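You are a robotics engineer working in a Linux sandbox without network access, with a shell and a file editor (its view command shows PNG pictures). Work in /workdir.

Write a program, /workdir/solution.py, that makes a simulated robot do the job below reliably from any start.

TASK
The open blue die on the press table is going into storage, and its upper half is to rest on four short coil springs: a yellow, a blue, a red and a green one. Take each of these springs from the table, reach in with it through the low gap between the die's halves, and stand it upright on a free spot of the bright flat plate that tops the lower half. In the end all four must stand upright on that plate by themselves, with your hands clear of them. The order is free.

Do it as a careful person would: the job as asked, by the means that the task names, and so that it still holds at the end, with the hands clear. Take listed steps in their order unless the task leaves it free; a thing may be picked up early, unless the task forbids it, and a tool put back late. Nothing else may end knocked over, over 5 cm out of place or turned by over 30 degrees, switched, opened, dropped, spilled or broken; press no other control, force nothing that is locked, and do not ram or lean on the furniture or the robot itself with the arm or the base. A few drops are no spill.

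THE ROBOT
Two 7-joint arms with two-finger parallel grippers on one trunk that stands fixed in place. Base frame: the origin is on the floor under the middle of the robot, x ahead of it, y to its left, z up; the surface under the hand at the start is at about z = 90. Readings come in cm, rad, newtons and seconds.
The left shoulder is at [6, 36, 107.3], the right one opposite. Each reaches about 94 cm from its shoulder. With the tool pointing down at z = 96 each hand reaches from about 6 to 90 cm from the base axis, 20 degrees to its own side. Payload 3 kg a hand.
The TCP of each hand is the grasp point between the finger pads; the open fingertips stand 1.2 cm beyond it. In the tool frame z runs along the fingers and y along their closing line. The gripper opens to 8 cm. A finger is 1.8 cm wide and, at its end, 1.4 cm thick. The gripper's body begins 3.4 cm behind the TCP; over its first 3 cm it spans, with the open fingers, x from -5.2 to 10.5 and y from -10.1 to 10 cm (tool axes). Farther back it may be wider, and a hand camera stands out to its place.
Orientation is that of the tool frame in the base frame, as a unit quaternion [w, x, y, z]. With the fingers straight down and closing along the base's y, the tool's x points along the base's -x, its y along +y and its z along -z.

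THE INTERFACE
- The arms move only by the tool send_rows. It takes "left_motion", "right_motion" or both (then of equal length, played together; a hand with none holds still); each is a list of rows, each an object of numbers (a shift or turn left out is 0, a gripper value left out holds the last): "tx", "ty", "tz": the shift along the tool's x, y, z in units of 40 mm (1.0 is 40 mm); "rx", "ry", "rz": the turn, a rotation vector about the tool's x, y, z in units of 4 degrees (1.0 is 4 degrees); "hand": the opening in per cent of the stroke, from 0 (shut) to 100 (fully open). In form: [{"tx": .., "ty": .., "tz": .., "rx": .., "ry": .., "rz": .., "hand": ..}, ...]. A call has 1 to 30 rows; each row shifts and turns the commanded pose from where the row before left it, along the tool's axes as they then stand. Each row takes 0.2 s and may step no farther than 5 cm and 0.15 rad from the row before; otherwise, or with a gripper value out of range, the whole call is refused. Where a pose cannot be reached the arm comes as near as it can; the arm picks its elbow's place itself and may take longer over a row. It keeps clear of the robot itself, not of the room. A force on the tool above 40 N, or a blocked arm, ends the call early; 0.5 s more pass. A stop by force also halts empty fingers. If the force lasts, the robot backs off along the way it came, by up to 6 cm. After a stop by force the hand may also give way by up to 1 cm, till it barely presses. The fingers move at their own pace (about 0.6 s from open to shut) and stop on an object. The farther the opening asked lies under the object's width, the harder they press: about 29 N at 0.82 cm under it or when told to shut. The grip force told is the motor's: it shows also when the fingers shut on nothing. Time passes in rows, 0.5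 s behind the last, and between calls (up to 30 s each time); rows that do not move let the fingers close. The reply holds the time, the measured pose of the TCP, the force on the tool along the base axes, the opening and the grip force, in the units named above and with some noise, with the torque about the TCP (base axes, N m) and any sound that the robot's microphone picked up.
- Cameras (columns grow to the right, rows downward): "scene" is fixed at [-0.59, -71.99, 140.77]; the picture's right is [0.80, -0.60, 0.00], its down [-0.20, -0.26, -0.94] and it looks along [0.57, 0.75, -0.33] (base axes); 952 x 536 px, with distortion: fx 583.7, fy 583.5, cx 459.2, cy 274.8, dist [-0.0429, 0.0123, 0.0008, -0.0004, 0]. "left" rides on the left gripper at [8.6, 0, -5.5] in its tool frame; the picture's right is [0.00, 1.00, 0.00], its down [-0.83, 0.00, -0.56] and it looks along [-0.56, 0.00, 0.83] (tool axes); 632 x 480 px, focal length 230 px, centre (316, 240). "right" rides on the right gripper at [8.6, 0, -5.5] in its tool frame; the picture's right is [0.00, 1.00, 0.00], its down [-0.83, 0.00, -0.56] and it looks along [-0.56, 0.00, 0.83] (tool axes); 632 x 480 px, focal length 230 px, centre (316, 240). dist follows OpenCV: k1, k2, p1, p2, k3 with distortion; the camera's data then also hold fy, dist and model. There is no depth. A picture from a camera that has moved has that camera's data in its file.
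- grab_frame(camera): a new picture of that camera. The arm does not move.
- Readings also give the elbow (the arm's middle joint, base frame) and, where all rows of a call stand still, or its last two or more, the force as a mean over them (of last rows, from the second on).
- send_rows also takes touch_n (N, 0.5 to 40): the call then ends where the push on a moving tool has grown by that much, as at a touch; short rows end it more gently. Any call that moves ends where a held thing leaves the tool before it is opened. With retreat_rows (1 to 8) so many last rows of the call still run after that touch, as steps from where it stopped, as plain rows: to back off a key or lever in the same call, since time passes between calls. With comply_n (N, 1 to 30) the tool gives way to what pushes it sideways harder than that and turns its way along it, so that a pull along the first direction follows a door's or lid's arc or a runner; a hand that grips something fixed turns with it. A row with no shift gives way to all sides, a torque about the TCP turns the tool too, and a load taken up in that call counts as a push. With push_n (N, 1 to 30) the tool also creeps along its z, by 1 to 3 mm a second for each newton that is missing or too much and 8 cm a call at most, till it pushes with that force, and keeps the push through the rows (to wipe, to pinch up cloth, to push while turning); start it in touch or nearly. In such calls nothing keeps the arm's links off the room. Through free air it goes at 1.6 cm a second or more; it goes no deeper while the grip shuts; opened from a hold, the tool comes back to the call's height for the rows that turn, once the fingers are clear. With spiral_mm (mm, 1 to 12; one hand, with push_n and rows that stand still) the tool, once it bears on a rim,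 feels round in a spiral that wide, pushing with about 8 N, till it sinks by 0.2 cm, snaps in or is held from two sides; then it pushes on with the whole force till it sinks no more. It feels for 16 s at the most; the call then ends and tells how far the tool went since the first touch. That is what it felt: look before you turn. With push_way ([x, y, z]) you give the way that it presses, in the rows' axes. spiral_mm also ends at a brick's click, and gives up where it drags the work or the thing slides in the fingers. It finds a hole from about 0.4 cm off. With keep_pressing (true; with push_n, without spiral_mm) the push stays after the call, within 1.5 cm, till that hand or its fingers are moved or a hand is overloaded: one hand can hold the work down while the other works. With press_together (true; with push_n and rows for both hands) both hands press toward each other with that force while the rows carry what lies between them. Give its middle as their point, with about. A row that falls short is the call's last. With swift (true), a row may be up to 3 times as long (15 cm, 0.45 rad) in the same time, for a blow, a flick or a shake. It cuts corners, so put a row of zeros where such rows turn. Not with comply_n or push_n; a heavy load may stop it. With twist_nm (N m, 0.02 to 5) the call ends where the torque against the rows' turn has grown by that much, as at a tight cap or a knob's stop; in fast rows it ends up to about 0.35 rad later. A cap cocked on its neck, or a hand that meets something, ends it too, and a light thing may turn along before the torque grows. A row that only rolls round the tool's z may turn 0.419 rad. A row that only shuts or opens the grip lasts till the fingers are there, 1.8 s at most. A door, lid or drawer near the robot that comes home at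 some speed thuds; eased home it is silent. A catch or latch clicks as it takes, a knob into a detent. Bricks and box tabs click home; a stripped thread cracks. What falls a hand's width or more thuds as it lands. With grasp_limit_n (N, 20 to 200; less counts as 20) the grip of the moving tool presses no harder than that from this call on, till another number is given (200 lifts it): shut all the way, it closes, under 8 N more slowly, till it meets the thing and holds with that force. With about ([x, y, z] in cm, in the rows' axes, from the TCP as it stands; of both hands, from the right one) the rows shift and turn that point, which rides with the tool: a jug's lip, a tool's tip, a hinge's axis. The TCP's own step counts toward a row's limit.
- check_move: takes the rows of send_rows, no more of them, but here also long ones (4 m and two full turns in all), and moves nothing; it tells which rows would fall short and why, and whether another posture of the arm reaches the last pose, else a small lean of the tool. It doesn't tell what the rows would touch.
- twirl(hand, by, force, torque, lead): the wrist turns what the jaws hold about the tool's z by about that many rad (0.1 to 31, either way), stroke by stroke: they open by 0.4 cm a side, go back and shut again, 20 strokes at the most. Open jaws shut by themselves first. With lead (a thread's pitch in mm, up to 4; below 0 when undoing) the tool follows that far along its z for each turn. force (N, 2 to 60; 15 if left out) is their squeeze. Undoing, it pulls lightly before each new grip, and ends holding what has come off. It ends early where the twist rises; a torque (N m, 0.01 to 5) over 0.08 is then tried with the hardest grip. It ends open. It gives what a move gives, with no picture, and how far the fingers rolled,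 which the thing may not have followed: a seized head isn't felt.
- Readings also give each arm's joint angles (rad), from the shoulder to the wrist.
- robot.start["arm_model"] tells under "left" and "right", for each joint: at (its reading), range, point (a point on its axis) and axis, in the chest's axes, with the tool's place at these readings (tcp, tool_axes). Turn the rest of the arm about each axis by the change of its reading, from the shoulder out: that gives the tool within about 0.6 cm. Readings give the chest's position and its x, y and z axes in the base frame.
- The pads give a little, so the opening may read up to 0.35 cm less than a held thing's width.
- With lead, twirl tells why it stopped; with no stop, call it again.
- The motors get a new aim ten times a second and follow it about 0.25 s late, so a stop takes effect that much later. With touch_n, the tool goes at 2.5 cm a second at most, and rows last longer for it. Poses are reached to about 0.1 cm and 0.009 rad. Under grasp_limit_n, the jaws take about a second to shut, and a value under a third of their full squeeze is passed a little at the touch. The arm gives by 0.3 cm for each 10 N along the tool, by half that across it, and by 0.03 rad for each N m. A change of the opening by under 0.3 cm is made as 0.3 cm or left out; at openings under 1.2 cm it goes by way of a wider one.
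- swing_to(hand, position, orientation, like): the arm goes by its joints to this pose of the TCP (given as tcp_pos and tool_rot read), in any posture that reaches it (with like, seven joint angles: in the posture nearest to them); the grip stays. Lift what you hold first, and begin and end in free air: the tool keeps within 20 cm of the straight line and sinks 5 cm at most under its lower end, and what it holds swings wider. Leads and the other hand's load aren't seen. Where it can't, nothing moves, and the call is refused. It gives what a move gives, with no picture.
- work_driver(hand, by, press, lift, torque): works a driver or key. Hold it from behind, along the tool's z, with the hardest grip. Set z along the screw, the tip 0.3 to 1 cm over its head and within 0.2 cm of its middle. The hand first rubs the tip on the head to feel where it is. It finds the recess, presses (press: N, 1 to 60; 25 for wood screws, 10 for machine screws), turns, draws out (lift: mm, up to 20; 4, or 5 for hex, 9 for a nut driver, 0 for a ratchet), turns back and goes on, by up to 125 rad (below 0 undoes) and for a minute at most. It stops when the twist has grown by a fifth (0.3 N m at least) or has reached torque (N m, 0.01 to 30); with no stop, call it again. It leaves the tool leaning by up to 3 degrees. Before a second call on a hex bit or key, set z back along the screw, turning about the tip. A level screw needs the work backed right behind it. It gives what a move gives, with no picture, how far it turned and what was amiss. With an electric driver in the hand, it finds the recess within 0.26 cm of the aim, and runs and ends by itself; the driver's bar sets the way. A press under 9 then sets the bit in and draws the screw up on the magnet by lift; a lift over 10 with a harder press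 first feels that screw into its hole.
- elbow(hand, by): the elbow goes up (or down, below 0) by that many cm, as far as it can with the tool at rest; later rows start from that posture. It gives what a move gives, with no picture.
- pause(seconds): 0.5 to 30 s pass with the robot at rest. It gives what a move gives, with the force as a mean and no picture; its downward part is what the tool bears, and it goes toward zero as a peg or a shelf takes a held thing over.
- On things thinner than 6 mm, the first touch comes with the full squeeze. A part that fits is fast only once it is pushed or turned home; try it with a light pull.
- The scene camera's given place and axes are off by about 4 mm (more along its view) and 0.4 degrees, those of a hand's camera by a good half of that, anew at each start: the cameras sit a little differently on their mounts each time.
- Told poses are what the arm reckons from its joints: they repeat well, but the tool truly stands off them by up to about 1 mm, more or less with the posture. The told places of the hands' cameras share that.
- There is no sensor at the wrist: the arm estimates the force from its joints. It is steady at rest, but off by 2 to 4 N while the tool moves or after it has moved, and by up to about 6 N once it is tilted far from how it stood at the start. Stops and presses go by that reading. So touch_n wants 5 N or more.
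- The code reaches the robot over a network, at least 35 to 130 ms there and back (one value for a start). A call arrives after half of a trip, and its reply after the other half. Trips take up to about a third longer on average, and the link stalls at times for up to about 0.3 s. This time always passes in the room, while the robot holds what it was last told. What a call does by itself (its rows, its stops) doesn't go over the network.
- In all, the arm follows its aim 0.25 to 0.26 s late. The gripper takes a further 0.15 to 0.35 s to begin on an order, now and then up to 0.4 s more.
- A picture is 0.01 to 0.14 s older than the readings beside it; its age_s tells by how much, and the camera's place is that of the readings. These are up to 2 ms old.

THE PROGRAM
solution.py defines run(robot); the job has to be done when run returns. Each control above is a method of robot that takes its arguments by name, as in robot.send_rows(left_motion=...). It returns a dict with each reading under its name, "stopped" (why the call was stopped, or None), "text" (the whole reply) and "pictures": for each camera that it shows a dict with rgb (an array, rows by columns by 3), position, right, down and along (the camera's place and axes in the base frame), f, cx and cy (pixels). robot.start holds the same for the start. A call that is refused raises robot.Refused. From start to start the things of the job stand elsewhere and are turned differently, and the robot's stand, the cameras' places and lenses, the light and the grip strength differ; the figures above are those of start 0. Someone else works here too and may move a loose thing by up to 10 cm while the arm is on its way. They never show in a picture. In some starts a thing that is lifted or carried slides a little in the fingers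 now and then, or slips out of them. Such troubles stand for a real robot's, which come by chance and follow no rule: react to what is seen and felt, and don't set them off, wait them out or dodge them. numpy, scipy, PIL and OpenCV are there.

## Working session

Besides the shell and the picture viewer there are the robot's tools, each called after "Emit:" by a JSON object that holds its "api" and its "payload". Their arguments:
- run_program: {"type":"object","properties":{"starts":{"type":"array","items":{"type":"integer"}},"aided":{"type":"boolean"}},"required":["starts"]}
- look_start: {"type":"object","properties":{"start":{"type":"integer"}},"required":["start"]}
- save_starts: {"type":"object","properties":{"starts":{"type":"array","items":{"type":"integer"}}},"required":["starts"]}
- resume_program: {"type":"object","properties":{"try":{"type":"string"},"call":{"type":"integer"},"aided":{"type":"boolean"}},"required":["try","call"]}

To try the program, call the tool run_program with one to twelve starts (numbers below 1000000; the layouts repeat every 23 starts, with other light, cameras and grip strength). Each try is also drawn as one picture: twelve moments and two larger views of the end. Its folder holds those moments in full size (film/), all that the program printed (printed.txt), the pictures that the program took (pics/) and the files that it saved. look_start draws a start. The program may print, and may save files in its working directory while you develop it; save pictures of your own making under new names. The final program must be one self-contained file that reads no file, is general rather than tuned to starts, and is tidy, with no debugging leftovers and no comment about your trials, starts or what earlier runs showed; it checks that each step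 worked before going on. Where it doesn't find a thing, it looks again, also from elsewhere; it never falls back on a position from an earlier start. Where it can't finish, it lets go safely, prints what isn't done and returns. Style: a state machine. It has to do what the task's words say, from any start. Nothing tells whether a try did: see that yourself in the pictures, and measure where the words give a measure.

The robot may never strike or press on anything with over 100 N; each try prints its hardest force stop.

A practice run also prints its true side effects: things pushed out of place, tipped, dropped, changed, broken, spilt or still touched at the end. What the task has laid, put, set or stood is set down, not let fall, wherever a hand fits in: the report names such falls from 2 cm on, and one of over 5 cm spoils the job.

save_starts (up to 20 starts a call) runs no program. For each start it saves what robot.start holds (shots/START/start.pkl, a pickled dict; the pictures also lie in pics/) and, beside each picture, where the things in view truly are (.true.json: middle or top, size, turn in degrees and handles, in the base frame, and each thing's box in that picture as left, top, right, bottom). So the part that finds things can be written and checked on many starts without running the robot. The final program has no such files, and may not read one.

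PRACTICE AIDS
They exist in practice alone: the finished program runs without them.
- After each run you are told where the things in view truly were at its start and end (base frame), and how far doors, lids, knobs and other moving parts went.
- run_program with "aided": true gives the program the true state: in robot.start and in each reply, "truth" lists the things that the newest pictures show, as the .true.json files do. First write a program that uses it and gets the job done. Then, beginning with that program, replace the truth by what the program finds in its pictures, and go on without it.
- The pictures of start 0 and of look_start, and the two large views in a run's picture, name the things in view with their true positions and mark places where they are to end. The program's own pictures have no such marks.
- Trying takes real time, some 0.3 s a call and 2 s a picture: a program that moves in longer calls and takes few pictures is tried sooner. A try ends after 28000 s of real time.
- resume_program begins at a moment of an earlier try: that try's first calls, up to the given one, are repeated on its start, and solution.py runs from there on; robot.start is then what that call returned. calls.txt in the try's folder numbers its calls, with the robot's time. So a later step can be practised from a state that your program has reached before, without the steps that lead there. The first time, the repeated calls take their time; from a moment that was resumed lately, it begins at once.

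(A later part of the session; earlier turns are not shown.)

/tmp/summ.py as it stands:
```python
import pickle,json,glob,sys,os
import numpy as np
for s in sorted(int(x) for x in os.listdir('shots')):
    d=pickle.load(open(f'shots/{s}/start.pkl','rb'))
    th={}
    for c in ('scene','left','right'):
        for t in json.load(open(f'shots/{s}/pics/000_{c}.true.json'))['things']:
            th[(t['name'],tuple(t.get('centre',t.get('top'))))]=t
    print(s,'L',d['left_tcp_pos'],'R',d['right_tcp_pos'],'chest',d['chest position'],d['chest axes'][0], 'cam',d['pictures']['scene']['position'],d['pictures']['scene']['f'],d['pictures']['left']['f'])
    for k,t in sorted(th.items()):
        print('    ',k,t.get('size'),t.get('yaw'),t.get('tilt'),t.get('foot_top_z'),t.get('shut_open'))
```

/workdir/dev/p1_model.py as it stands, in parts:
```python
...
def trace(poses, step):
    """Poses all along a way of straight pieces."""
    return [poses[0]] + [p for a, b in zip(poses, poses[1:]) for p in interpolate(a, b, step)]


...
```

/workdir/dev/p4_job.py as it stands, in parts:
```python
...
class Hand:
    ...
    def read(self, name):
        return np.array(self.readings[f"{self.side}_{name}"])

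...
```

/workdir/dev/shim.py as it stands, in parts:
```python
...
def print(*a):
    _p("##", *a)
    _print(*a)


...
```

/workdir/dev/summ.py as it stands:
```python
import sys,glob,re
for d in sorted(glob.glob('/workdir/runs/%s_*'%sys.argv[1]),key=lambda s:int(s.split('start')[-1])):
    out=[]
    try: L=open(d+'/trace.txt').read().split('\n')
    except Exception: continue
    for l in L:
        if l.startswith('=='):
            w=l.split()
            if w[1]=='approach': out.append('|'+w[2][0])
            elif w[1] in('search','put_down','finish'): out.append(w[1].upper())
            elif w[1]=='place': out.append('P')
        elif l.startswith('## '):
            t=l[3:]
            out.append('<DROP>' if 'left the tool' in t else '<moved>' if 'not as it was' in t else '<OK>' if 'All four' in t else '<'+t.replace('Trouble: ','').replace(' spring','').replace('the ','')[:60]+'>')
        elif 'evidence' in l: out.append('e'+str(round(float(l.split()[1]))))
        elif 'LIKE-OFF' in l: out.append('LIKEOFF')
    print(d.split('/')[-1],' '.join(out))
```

```bash
cd /workdir && python3 dev/summ.py 012 | sed -E 's/ e-?[0-9]+//g' | cut -c1-500; for s in 0 2 17; do echo; echo START $s; grep -n "left the tool\|== choose\|## " runs/012_start$s/trace.txt | grep -v "## Trouble: the .* hand did not arrive" | sed -E 's/q \[[^]]*\]//; s/ +/ /g' | cut -c1-290; done
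```

```text
012_start0 |b <DROP> SEARCH |y <DROP> SEARCH |b <DROP> SEARCH |r P |g <DROP> SEARCH |b <DROP> SEARCH |y PUT_DOWN |y <DROP> SEARCH |b PUT_DOWN |b PUT_DOWN <DROP> SEARCH |b <left hand did not arrive (stopped in row 6 (left hand): forc> |b <there is no room round blue.> SEARCH |b <there is no room round blue.> FINISH <Not on plate: yellow, blue, green.>
012_start2 |b P |r <DROP> SEARCH |g P |y P |r <DROP> SEARCH |r PUT_DOWN <red has left fingers.> SEARCH |r <DROP> SEARCH SEARCH FINISH <Not on plate: red.>
012_start3 |b P |r P |y <DROP> SEARCH |y P |g P FINISH <OK>
012_start4 |y P |b P |r P |g <DROP> SEARCH |g P FINISH <OK>
012_start8 |b P |r P |g P |y <DROP> SEARCH |y P FINISH <OK>
012_start12 |b P |y P |r P |g <green has slid in fingers.> PUT_DOWN |g P FINISH <OK>
012_start13 |r <DROP> SEARCH |g P |r P |b P |y P FINISH <OK>
012_start15 |r P |g <DROP> SEARCH |b P |g <DROP> SEARCH |g P |y P FINISH <OK>
012_start17 |b <DROP> SEARCH |r <DROP> SEARCH |y <yellow has slid in fingers.> PUT_DOWN |y <DROP> SEARCH |y P |g P |r PUT_DOWN |r P SEARCH FINISH <Not on plate: blue.>
012_start103 |b <DROP> SEARCH |r P |g <DROP> SEARCH |g P |y P |b PUT_DOWN |b PUT_DOWN |b P FINISH <OK>
012_start107 |r P |g P |b P |y <DROP> SEARCH |y P FINISH <OK>
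012_start111 |r <DROP> SEARCH |b P |y P |g P |r <moved> |r PUT_DOWN <something is in way of red.> SEARCH |r PUT_DOWN |r P FINISH <OK>

START 0
6:== choose None missing [] {'yellow': '[43.7 21.59 93.2 ]', 'blue': '[42.47 7.36 93.2 ]', 'red': '[ 44.09 -11.06 93.2 ]', 'green': '[ 44.21 -29.61 93.2 ]'}
17: 12 send_rows r t=33.6 [ 42.45 7.58 101.62] yaw -0 pitch 30.5 w 0.00 F [0.5 2.8 1.1] stopped in row 5 (right hand): the held thing left the tool 
22:== choose blue missing ['blue'] {'yellow': '[43.88 21.52 93.2 ]', 'blue': '[ 42.8 7.58 101.62]', 'red': '[ 44.42 -10.66 93.2 ]', 'green': '[ 44.21 -29.61 93.2 ]'}
26:== choose blue missing [] {'yellow': '[43.88 21.52 93.2 ]', 'blue': '[42.83 8.18 93.2 ]', 'red': '[ 44.42 -10.66 93.2 ]', 'green': '[ 44.5 -28.92 93.2 ]'}
36: 23 send_rows r t=56.8 [ 43.57 21.82 101.66] yaw 0 pitch 30.1 w 2.60 F [0.4 4.4 0.9] stopped in row 5 (right hand): the held thing left the tool 
41:== choose yellow missing ['yellow'] {'yellow': '[ 43.92 21.82 101.66]', 'blue': '[42.85 8.62 93.2 ]', 'red': '[ 44.42 -10.66 93.2 ]', 'green': '[ 44.5 -28.92 93.2 ]'}
45:== choose yellow missing [] {'yellow': '[38.43 28.41 91.85][-0.49 0.87 -0. ]', 'blue': '[42.82 8.2 93.2 ]', 'red': '[ 44.42 -10.66 93.2 ]', 'green': '[ 44.52 -29.06 93.2 ]'}
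61: 37 send_rows r t=82.6 [ 52.65 7.65 113.53] yaw -10 pitch 29.8 w 0.55 F [ 0. 2.4 -0.7] stopped in row 7 (right hand): the held thing left the tool heard: thud
66:== choose blue missing ['blue'] {'yellow': '[38.43 28.41 91.85][-0.49 0.87 -0. ]', 'blue': '[ 53. 7.59 113.53]', 'red': '[ 44.33 -11.27 93.2 ]', 'green': '[ 44.52 -29.06 93.2 ]'}
70:== choose blue missing [] {'yellow': '[38.4 28.43 91.85][-0.48 0.88 0. ]', 'blue': '[47.67 9.39 91.85][-0.62 0.78 0. ]', 'red': '[ 44.33 -11.27 93.2 ]', 'green': '[ 44.52 -29.11 93.2 ]'}
95:== choose red missing [] {'yellow': '[38.4 28.43 91.85][-0.48 0.88 0. ]', 'blue': '[47.67 9.39 91.85][-0.62 0.78 0. ]', 'red': '[ 78.35 3.23 114.2 ]', 'green': '[ 44.43 -29.07 93.2 ]'}
111: 67 send_rows r t=140.2 [ 52.78 1.9 111.58] yaw -15 pitch 30.2 w 2.79 F [ 0.5 2. -0.2] stopped in row 6 (right hand): the held thing left the tool heard: thud
116:== choose green missing ['green'] {'yellow': '[38.4 28.43 91.85][-0.48 0.88 0. ]', 'blue': '[47.67 9.39 91.85][-0.62 0.78 0. ]', 'red': '[ 78.35 3.23 114.2 ]', 'green': '[ 53.12 1.81 111.58]'}
120:== choose green missing [] {'yellow': '[38.37 28.43 91.85][-0.49 0.87 0. ]', 'blue': '[47.6 9.47 91.85][-0.64 0.77 -0. ]', 'red': '[ 78.35 3.23 114.2 ]', 'green': '[55.7 19.73 91.85][-0.1 0.99 0. ]'}
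134: 82 send_rows l t=174.8 [ 49.57 7.45 101.05] yaw 1 pitch 66.7 w 0.30 F [-0.2 -0.5 -0.7] stopped in row 10 (left hand): the held thing left the tool 
139:== choose blue missing ['blue'] {'yellow': '[38.37 28.43 91.85][-0.49 0.87 0. ]', 'blue': '[ 49.7 7.63 100.78][-0.17 0.86 0.48]', 'red': '[ 78.35 3.23 114.2 ]', 'green': '[56.37 19.78 91.85][0.3 0.95 0. ]'}
143:== choose blue missing [] {'yellow': '[38.46 28.7 91.85][-0.53 0.85 0. ]', 'blue': '[50.21 20.83 91.85][-0.05 1. -0. ]', 'red': '[ 78.35 3.23 114.2 ]', 'green': '[55.87 20.5 91.85][-0.12 0.99 0. ]'}
159:== choose yellow missing [] {'yellow': '[43.71 10.05 91.85][0. 1. 0.]', 'blue': '[50.21 20.83 91.85][-0.05 1. -0. ]', 'red': '[ 78.35 3.23 114.2 ]', 'green': '[55.87 20.5 91.85][-0.12 0.99 0. ]'}
170: 105 send_rows l t=222.3 [ 47.17 7.61 101.05] yaw -15 pitch 75.4 w 0.00 F [ 1.1 -0.7 -1.6] stopped in row 8 (left hand): the held thing left the tool 
175:== choose yellow missing ['yellow'] {'yellow': '[ 47.32 7.75 100.77][0.27 0.81 0.53]', 'blue': '[50.21 20.83 91.85][-0.05 1. -0. ]', 'red': '[ 78.35 3.23 114.2 ]', 'green': '[55.87 20.5 91.85][-0.12 0.99 0. ]'}
179:== choose yellow missing [] {'yellow': '[56.39 16.82 91.85][-1. -0.1 0. ]', 'blue': '[50.2 20.92 91.85][-0.03 1. -0. ]', 'red': '[ 78.35 3.23 114.2 ]', 'green': '[55.87 20.5 91.85][-0.12 0.99 0. ]'}
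196:== choose blue missing [] {'yellow': '[56.74 15.78 91.85][-0.99 0.11 0. ]', 'blue': '[43.71 10.05 91.85][ 0.5 -0.87 0. ]', 'red': '[ 78.35 3.23 114.2 ]', 'green': '[55.74 21.8 91.85][-0.18 0.98 -0. ]'}
211: 131 send_rows l t=278.7 [ 49.8 2.36 101.68] yaw -15 pitch 57.8 w 2.60 F [ 0.6 -0.1 -0.4] stopped in row 6 (left hand): the held thing left the tool 
216:== choose blue missing ['blue'] {'yellow': '[56.74 15.78 91.85][-0.99 0.11 0. ]', 'blue': '[ 50.08 2.23 101.51][-0.36 0.34 -0.87]', 'red': '[ 78.35 3.23 114.2 ]', 'green': '[55.74 21.8 91.85][-0.18 0.98 -0. ]'}
220:== choose blue missing [] {'yellow': '[56.51 17.25 91.85][-1. 0.1 -0. ]', 'blue': '[51.24 12.23 91.85][0.09 1. 0. ]', 'red': '[ 78.35 3.23 114.2 ]', 'green': '[55.74 21.8 91.85][-0.18 0.98 -0. ]'}
230:== choose blue missing [] {'yellow': '[56.72 16.81 91.85][-0.99 0.12 -0. ]', 'blue': '[51.09 12.01 91.85][0.11 0.99 0. ]', 'red': '[ 78.35 3.23 114.2 ]', 'green': '[55.48 21.71 91.85][-0.12 0.99 0. ]'}
239:## Trouble: there is no room round the blue spring.
242:== choose blue missing [] {'yellow': '[56.05 16.83 91.85][-1. -0.03 -0. ]', 'blue': '[51.24 12.05 91.85][0.1 0.99 0. ]', 'red': '[ 78.35 3.23 114.2 ]', 'green': '[55.9 21.91 91.85][-0.17 0.98 0. ]'}
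243:== choose yellow missing ['blue', 'green', 'yellow'] {'yellow': '[56.05 16.83 91.85][-1. -0.03 -0. ]', 'blue': '[51.24 12.05 91.85][0.1 0.99 0. ]', 'red': '[ 78.35 3.23 114.2 ]', 'green': '[55.9 21.91 91.85][-0.17 0.98 0. ]'}
247:== choose yellow missing [] {'yellow': '[56.53 17.13 91.85][-1. 0.04 0. ]', 'blue': '[51.25 12.04 91.85][ 0.09 1. -0. ]', 'red': '[ 78.35 3.23 114.2 ]', 'green': '[55.66 21.83 91.85][-0.12 0.99 0. ]'}
252:## Trouble: there is no room round the blue spring.
255:== choose blue missing [] {'yellow': '[55.99 16.81 91.85][-1. -0.04 0. ]', 'blue': '[51.17 12.07 91.85][0.08 1. 0. ]', 'red': '[ 78.35 3.23 114.2 ]', 'green': '[55.86 21.98 91.85][-0.17 0.99 0. ]'}
256:== choose yellow missing ['blue', 'green', 'yellow'] {'yellow': '[55.99 16.81 91.85][-1. -0.04 0. ]', 'blue': '[51.17 12.07 91.85][0.08 1. 0. ]', 'red': '[ 78.35 3.23 114.2 ]', 'green': '[55.86 21.98 91.85][-0.17 0.99 0. ]'}
260:## Not on the plate: yellow, blue, green.

START 2
6:== choose None missing [] {'yellow': '[40.16 29.6 93.2 ]', 'blue': '[39.14 12.28 93.2 ]', 'red': '[40.05 -9.48 93.2 ]', 'green': '[ 40.36 -24.6 93.2 ]'}
32:== choose blue missing [] {'yellow': '[40.34 28.59 93.2 ]', 'blue': '[ 73.73 3.68 114.2 ]', 'red': '[40.05 -9.48 93.2 ]', 'green': '[ 40.36 -24.6 93.2 ]'}
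48: 31 send_rows r t=66.5 [ 48.12 2.24 114.43] yaw -14 pitch 30.1 w 0.16 F [ 0.4 1.9 -5.2] stopped in row 7 (right hand): the held thing left the tool heard: thud
53:== choose red missing ['red'] {'yellow': '[40.34 28.59 93.2 ]', 'blue': '[ 73.73 3.68 114.2 ]', 'red': '[ 48.46 2.15 114.43]', 'green': '[ 40.17 -25.08 93.2 ]'}
57:== choose red missing [] {'yellow': '[40.17 28.85 93.2 ]', 'blue': '[ 73.73 3.68 114.2 ]', 'red': '[43.41 -3.56 91.85][-0.62 -0.78 -0. ]', 'green': '[ 40.15 -25. 93.2 ]'}
82:== choose green missing [] {'yellow': '[40.17 28.85 93.2 ]', 'blue': '[ 73.73 3.68 114.2 ]', 'red': '[43.41 -3.56 91.85][-0.62 -0.78 -0. ]', 'green': '[ 70.33 -3.37 114.2 ]'}
107:== choose yellow missing [] {'yellow': '[ 70.13 10.63 114.2 ]', 'blue': '[ 73.73 3.68 114.2 ]', 'red': '[43.41 -3.56 91.85][-0.62 -0.78 -0. ]', 'green': '[ 70.33 -3.37 114.2 ]'}
119: 76 send_rows r t=158.2 [ 46.54 0.81 101.3 ] yaw -7 pitch 49.4 w 0.00 F [ 0.5 0.9 -3.3] stopped in row 17 (right hand): the held thing left the tool 
124:== choose red missing ['red'] {'yellow': '[ 70.13 10.63 114.2 ]', 'blue': '[ 73.73 3.68 114.2 ]', 'red': '[ 46.82 0.66 101.15][ 0.08 -0.61 0.79]', 'green': '[ 70.33 -3.37 114.2 ]'}
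128:== choose red missing [] {'yellow': '[ 70.13 10.63 114.2 ]', 'blue': '[ 73.73 3.68 114.2 ]', 'red': '[48.45 -1.34 91.85][0.79 0.61 0. ]', 'green': '[ 70.33 -3.37 114.2 ]'}
144: 92 send_rows l t=192.0 [38.93 2.79 95.12] yaw 60 pitch 40.1 w 0.00 F [-1.1 -1.9 3.6] stopped in row 4 (left hand): the held thing left the tool 
145:## Trouble: the red spring has left the fingers.
149:== choose red missing ['red'] {'yellow': '[ 70.13 10.63 114.2 ]', 'blue': '[ 73.73 3.68 114.2 ]', 'red': '[39.16 3.19 94.73][ 0.5 0.87 -0. ]', 'green': '[ 70.33 -3.37 114.2 ]'}
153:== choose red missing [] {'yellow': '[ 70.13 10.63 114.2 ]', 'blue': '[ 73.73 3.68 114.2 ]', 'red': '[39.73 3.67 91.85][0.47 0.88 0. ]', 'green': '[ 70.33 -3.37 114.2 ]'}
166: 106 send_rows r t=223.1 [ 43.63 3.44 101.26] yaw -10 pitch 71.3 w 0.00 F [-0.7 1.5 -1.6] stopped in row 10 (right hand): the held thing left the tool 
171:== choose red missing ['red'] {'yellow': '[ 70.13 10.63 114.2 ]', 'blue': '[ 73.73 3.68 114.2 ]', 'red': '[ 43.87 3.52 101.01][0.54 0.5 0.68]', 'green': '[ 70.33 -3.37 114.2 ]'}
175:== choose red missing [] {'yellow': '[ 70.13 10.63 114.2 ]', 'blue': '[ 73.73 3.68 114.2 ]', 'red': '[52.2 8.79 91.85][ 1. -0.01 -0. ]', 'green': '[ 70.33 -3.37 114.2 ]'}
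176:== choose red missing ['red'] {'yellow': '[ 70.13 10.63 114.2 ]', 'blue': '[ 73.73 3.68 114.2 ]', 'red': '[52.2 8.79 91.85][ 1. -0.01 -0. ]', 'green': '[ 70.33 -3.37 114.2 ]'}
179:== choose red missing [] {'yellow': '[ 70.13 10.63 114.2 ]', 'blue': '[ 73.73 3.68 114.2 ]', 'red': '[52.06 8.83 91.85][1. 0.01 0. ]', 'green': '[ 70.33 -3.37 114.2 ]'}
180:== choose red missing ['red'] {'yellow': '[ 70.13 10.63 114.2 ]', 'blue': '[ 73.73 3.68 114.2 ]', 'red': '[52.06 8.83 91.85][1. 0.01 0. ]', 'green': '[ 70.33 -3.37 114.2 ]'}
184:## Not on the plate: red.

START 17
6:== choose None missing [] {'yellow': '[41.93 22.16 93.2 ]', 'blue': '[41.29 -1.81 93.2 ]', 'red': '[42.7 -9.32 93.2 ]', 'green': '[ 41.12 -33.49 93.2 ]'}
23: 15 send_rows r t=35.6 [ 53.02 7.46 115.73] yaw -10 pitch 30.0 w 0.00 F [ 3.7 1.6 -0.7] stopped in row 8 (right hand): the held thing left the tool heard: thud
28:== choose blue missing ['blue'] {'yellow': '[41.93 22.16 93.2 ]', 'blue': '[ 53.37 7.4 115.73]', 'red': '[42.7 -9.32 93.2 ]', 'green': '[ 41.12 -33.49 93.2 ]'}
33:== choose blue missing [] {'yellow': '[41.93 22.16 93.2 ]', 'blue': '[54.96 1.5 91.85][-0.68 -0.74 -0. ]', 'red': '[42.7 -9.32 93.2 ]', 'green': '[ 41.33 -32.15 93.2 ]'}
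45: 28 send_rows r t=59.4 [ 43.03 -8.7 101.71] yaw -30 pitch 30.2 w 0.00 F [ 1.8 0.8 -1.3] stopped in row 1 (right hand): the held thing left the tool 
50:== choose red missing ['red'] {'yellow': '[41.93 22.16 93.2 ]', 'blue': '[54.93 1.19 91.85][-0.71 -0.7 -0. ]', 'red': '[ 43.33 -8.87 101.71]', 'green': '[ 41.51 -32.23 93.2 ]'}
54:== choose red missing [] {'yellow': '[41.93 22.16 93.2 ]', 'blue': '[54.98 1.47 91.85][-0.67 -0.74 -0. ]', 'red': '[48.84 -5.42 91.85][0.68 0.74 0. ]', 'green': '[ 41.35 -32.17 93.2 ]'}
68:## Trouble: the yellow spring has slid in the fingers.
75:== choose yellow missing [] {'yellow': '[44.13 2.81 93.2 ]', 'blue': '[54.93 1.66 91.85][-0.73 -0.69 -0. ]', 'red': '[48.84 -5.42 91.85][0.68 0.74 0. ]', 'green': '[ 41.35 -32.17 93.2 ]'}
84: 51 send_rows r t=101.4 [ 43.84 2.56 101.06] yaw -0 pitch 29.9 w 0.00 F [ 4.7 1.1 -1.4] stopped in row 5 (right hand): the held thing left the tool 
89:== choose yellow missing ['yellow'] {'yellow': '[ 44.19 2.56 101.06]', 'blue': '[55.02 1.44 91.85][-0.68 -0.73 -0. ]', 'red': '[48.61 -5.29 91.85][0.73 0.69 0. ]', 'green': '[ 41.35 -32.17 93.2 ]'}
93:== choose yellow missing [] {'yellow': '[43.73 2.33 93.2 ]', 'blue': '[55.03 1.54 91.85][-0.67 -0.74 -0. ]', 'red': '[48.82 -5.41 91.85][0.68 0.73 0. ]', 'green': '[ 41.36 -32.17 93.2 ]'}
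121:== choose yellow missing [] {'yellow': '[ 78.73 2.98 114.2 ]', 'blue': '[54.95 1.93 91.85][-0.67 -0.74 -0. ]', 'red': '[48.54 -5.09 91.85][0.7 0.72 0. ]', 'green': '[ 41.36 -32.17 93.2 ]'}
146:== choose green missing [] {'yellow': '[ 78.73 2.98 114.2 ]', 'blue': '[54.95 1.93 91.85][-0.67 -0.74 -0. ]', 'red': '[48.54 -5.09 91.85][0.7 0.72 0. ]', 'green': '[ 75.2 9.96 114.2 ]'}
162:== choose red missing [] {'yellow': '[ 78.73 2.98 114.2 ]', 'blue': '[54.69 1.91 91.85][-0.68 -0.73 -0. ]', 'red': '[44.16 -3.19 91.85][ 0.5 -0.87 0. ]', 'green': '[ 75.2 9.96 114.2 ]'}
185:== choose red missing [] {'yellow': '[ 78.73 2.98 114.2 ]', 'blue': '[55.23 1.68 91.85][-0.63 -0.78 -0. ]', 'red': '[ 75.26 -4.04 114.2 ]', 'green': '[ 75.2 9.96 114.2 ]'}
186:== choose blue missing ['blue'] {'yellow': '[ 78.73 2.98 114.2 ]', 'blue': '[55.23 1.68 91.85][-0.63 -0.78 -0. ]', 'red': '[ 75.26 -4.04 114.2 ]', 'green': '[ 75.2 9.96 114.2 ]'}
190:== choose blue missing [] {'yellow': '[ 78.73 2.98 114.2 ]', 'blue': '[54.78 2.04 91.85][-0.66 -0.75 -0. ]', 'red': '[ 75.26 -4.04 114.2 ]', 'green': '[ 75.2 9.96 114.2 ]'}
191:== choose blue missing ['blue'] {'yellow': '[ 78.73 2.98 114.2 ]', 'blue': '[54.78 2.04 91.85][-0.66 -0.75 -0. ]', 'red': '[ 75.26 -4.04 114.2 ]', 'green': '[ 75.2 9.96 114.2 ]'}
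195:## Not on the plate: blue.
```

View /workdir/runs/012_start0/film.png

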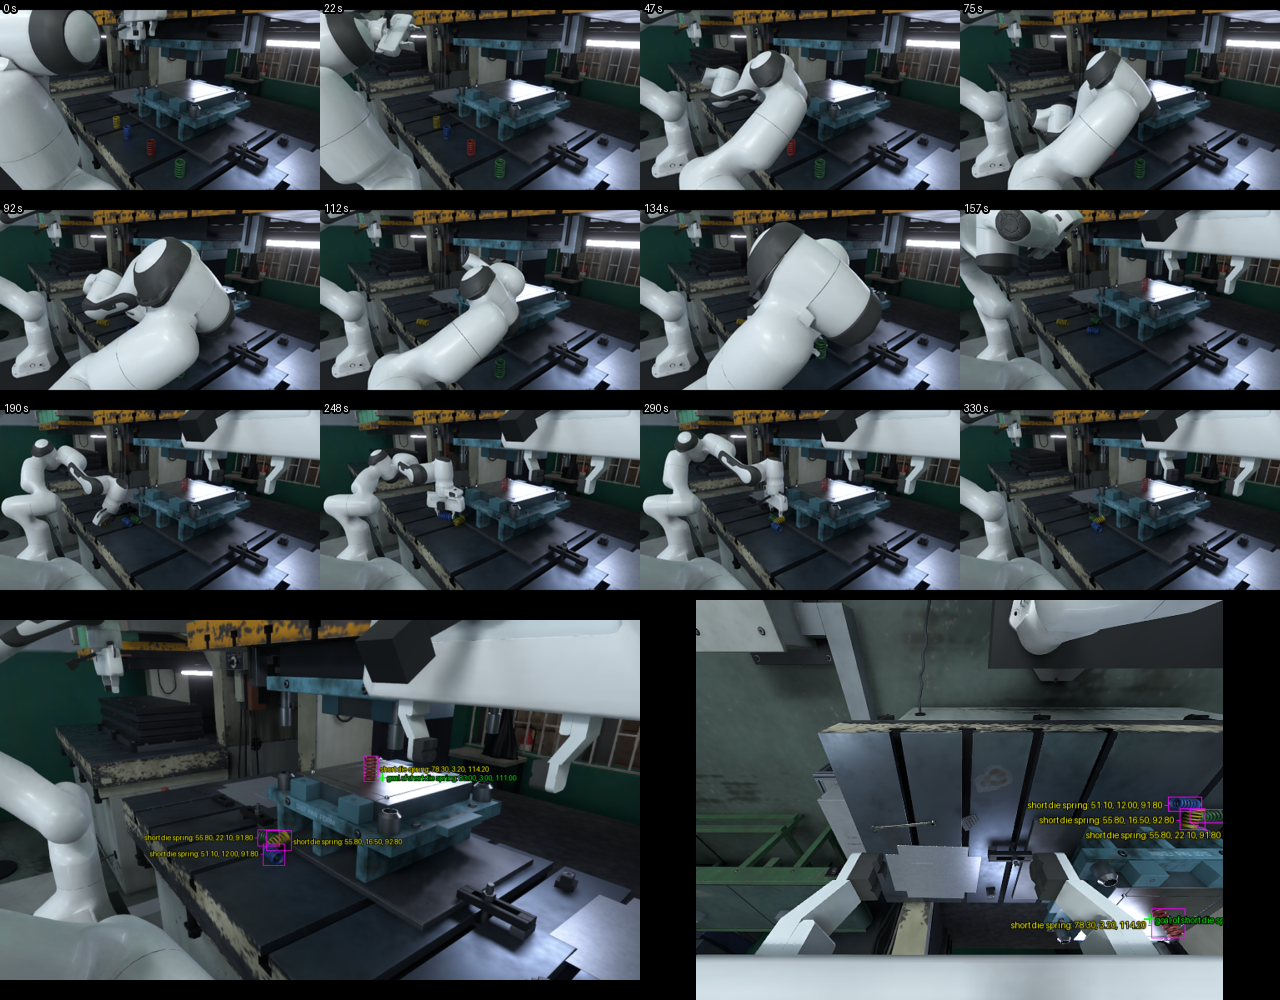

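```bash
cd /workdir && cat > /tmp/d2.py <<'EOF'
import glob,re,numpy as np
np.set_printoptions(precision=1,suppress=True)
rows=[]
def parse(l):
    return {c:(np.array([float(x) for x in p.split()]),np.array([float(x) for x in a.strip('[]').split()]) if a else np.array([0,0,1.])) for c,p,a in re.findall(r"'(\w+)': '\[([^\]]*)\]([^']*)'",l)}
for d in sorted(glob.glob('/workdir/runs/00[89]_*')+glob.glob('/workdir/runs/01[0-9]_*')):
    L=open(d+'/trace.txt').read().split('\n');pend=None
    for i,l in enumerate(L):
        if l.startswith('== recover'): col=l.split()[2];fresh=True
        if l.startswith('== choose'):
            S=parse(l);miss=l.split('missing')[1].split(']')[0]
            if pend and pend[0] not in miss:
                rows.append((pend[1][0][2]-93.2,np.degrees(np.arccos(abs(pend[1][1][2]))),S[pend[0]][0][:2]-pend[1][0][:2],abs(S[pend[0]][1][2])>0.9,d[-12:]));pend=None
            if L[i-1:i] and 'fresh' in dir() and fresh:
                fresh=False
                if col in miss and col in S and S[col][0][2]>94.5: pend=(col,S[col])
    if pend: rows.append((pend[1][0][2]-93.2,np.degrees(np.arccos(abs(pend[1][1][2]))),np.array([99,99.]),False,d[-12:]))
for r in sorted(rows,key=lambda r:(r[1]>10,r[0])): print('h%4.1f tilt%3.0f d%5.1f %-14s %s'%(r[0],r[1],np.linalg.norm(r[2]),r[2],'UP' if r[3] else ''),end=' || ' if rows.index(r)<0 else '\n') if False else None
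out=['h%4.1f t%3.0f d%5.1f dx%5.1f %-2s'%(r[0],r[1],np.linalg.norm(r[2]),r[2][0],'UP' if r[3] else '') for r in sorted(rows,key=lambda r:(r[1]>10,r[0]))]
n=(len(out)+2)//3
for i in range(n): print(' | '.join(out[i::n]))
EOF
python3 /tmp/d2.py
```

```text
h 6.7 t  0 d  0.3 dx  0.2 UP | h 8.6 t  0 d  8.5 dx -7.7 UP | h 1.5 t 90 d  0.7 dx  0.6   
h 7.4 t  0 d  0.1 dx -0.0 UP | h 8.6 t  0 d  0.4 dx  0.2 UP | h 3.1 t 90 d  0.2 dx -0.2   
h 7.4 t  0 d  0.4 dx  0.2 UP | h11.1 t  0 d  0.1 dx -0.1 UP | h 4.8 t 90 d  0.4 dx  0.2   
h 7.8 t  0 d  1.0 dx  0.2 UP | h11.6 t  0 d  7.0 dx -1.3    | h 5.3 t 90 d  0.4 dx -0.1   
h 7.8 t  0 d  0.3 dx  0.2 UP | h14.2 t  0 d  0.4 dx -0.4 UP | h 6.1 t 90 d  8.0 dx  5.9   
h 7.9 t  0 d  0.5 dx -0.5 UP | h14.5 t  0 d  5.5 dx -2.0    | h 6.9 t 90 d  1.5 dx -1.2   
h 8.1 t  0 d  0.6 dx -0.1 UP | h16.0 t  0 d 19.3 dx-18.8    | h 7.6 t 58 d 12.8 dx  9.1   
h 8.3 t  0 d 12.2 dx -4.1 UP | h16.7 t  0 d  8.9 dx -8.8    | h 7.6 t 61 d 13.2 dx  0.5   
h 8.4 t  0 d  0.2 dx -0.2 UP | h17.5 t  0 d 18.6 dx -1.7    | h 7.8 t 90 d140.0 dx 99.0   
h 8.4 t  0 d  0.6 dx  0.0 UP | h18.4 t  0 d 18.1 dx  2.6    | h 7.8 t 47 d  9.9 dx  8.3   
h 8.4 t  0 d  5.3 dx  3.5    | h20.3 t  0 d  5.6 dx -5.3    | h 8.0 t 38 d  2.6 dx  1.6   
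h 8.5 t  0 d  8.6 dx -5.5    | h21.2 t  0 d  7.6 dx -5.1    | h 8.3 t 30 d 10.1 dx  1.2   
h 8.5 t  0 d  0.3 dx  0.3 UP | h21.6 t  0 d 12.6 dx  1.6    | h 9.8 t 90 d  1.0 dx  0.9   
h 8.5 t  0 d  0.3 dx -0.2 UP | h21.6 t  0 d 14.4 dx  1.0    | h10.8 t 90 d  2.6 dx  2.1   
h 8.5 t  0 d  6.5 dx  5.5    | h22.5 t  0 d  6.1 dx  1.6    | h11.1 t 89 d 13.2 dx-13.1   
h 8.5 t  0 d  0.8 dx -0.4 UP | h22.9 t  0 d  3.4 dx -3.4 UP | h14.5 t 86 d  7.2 dx  6.8   
h 8.5 t  0 d 12.3 dx-12.3    | h25.3 t  0 d 19.9 dx-17.6 UP | h21.8 t 28 d 31.5 dx  2.8   
h 8.5 t  0 d  6.0 dx -5.7    | h25.3 t  0 d  0.3 dx -0.0 UP | h21.9 t 27 d 16.3 dx -7.3   
```

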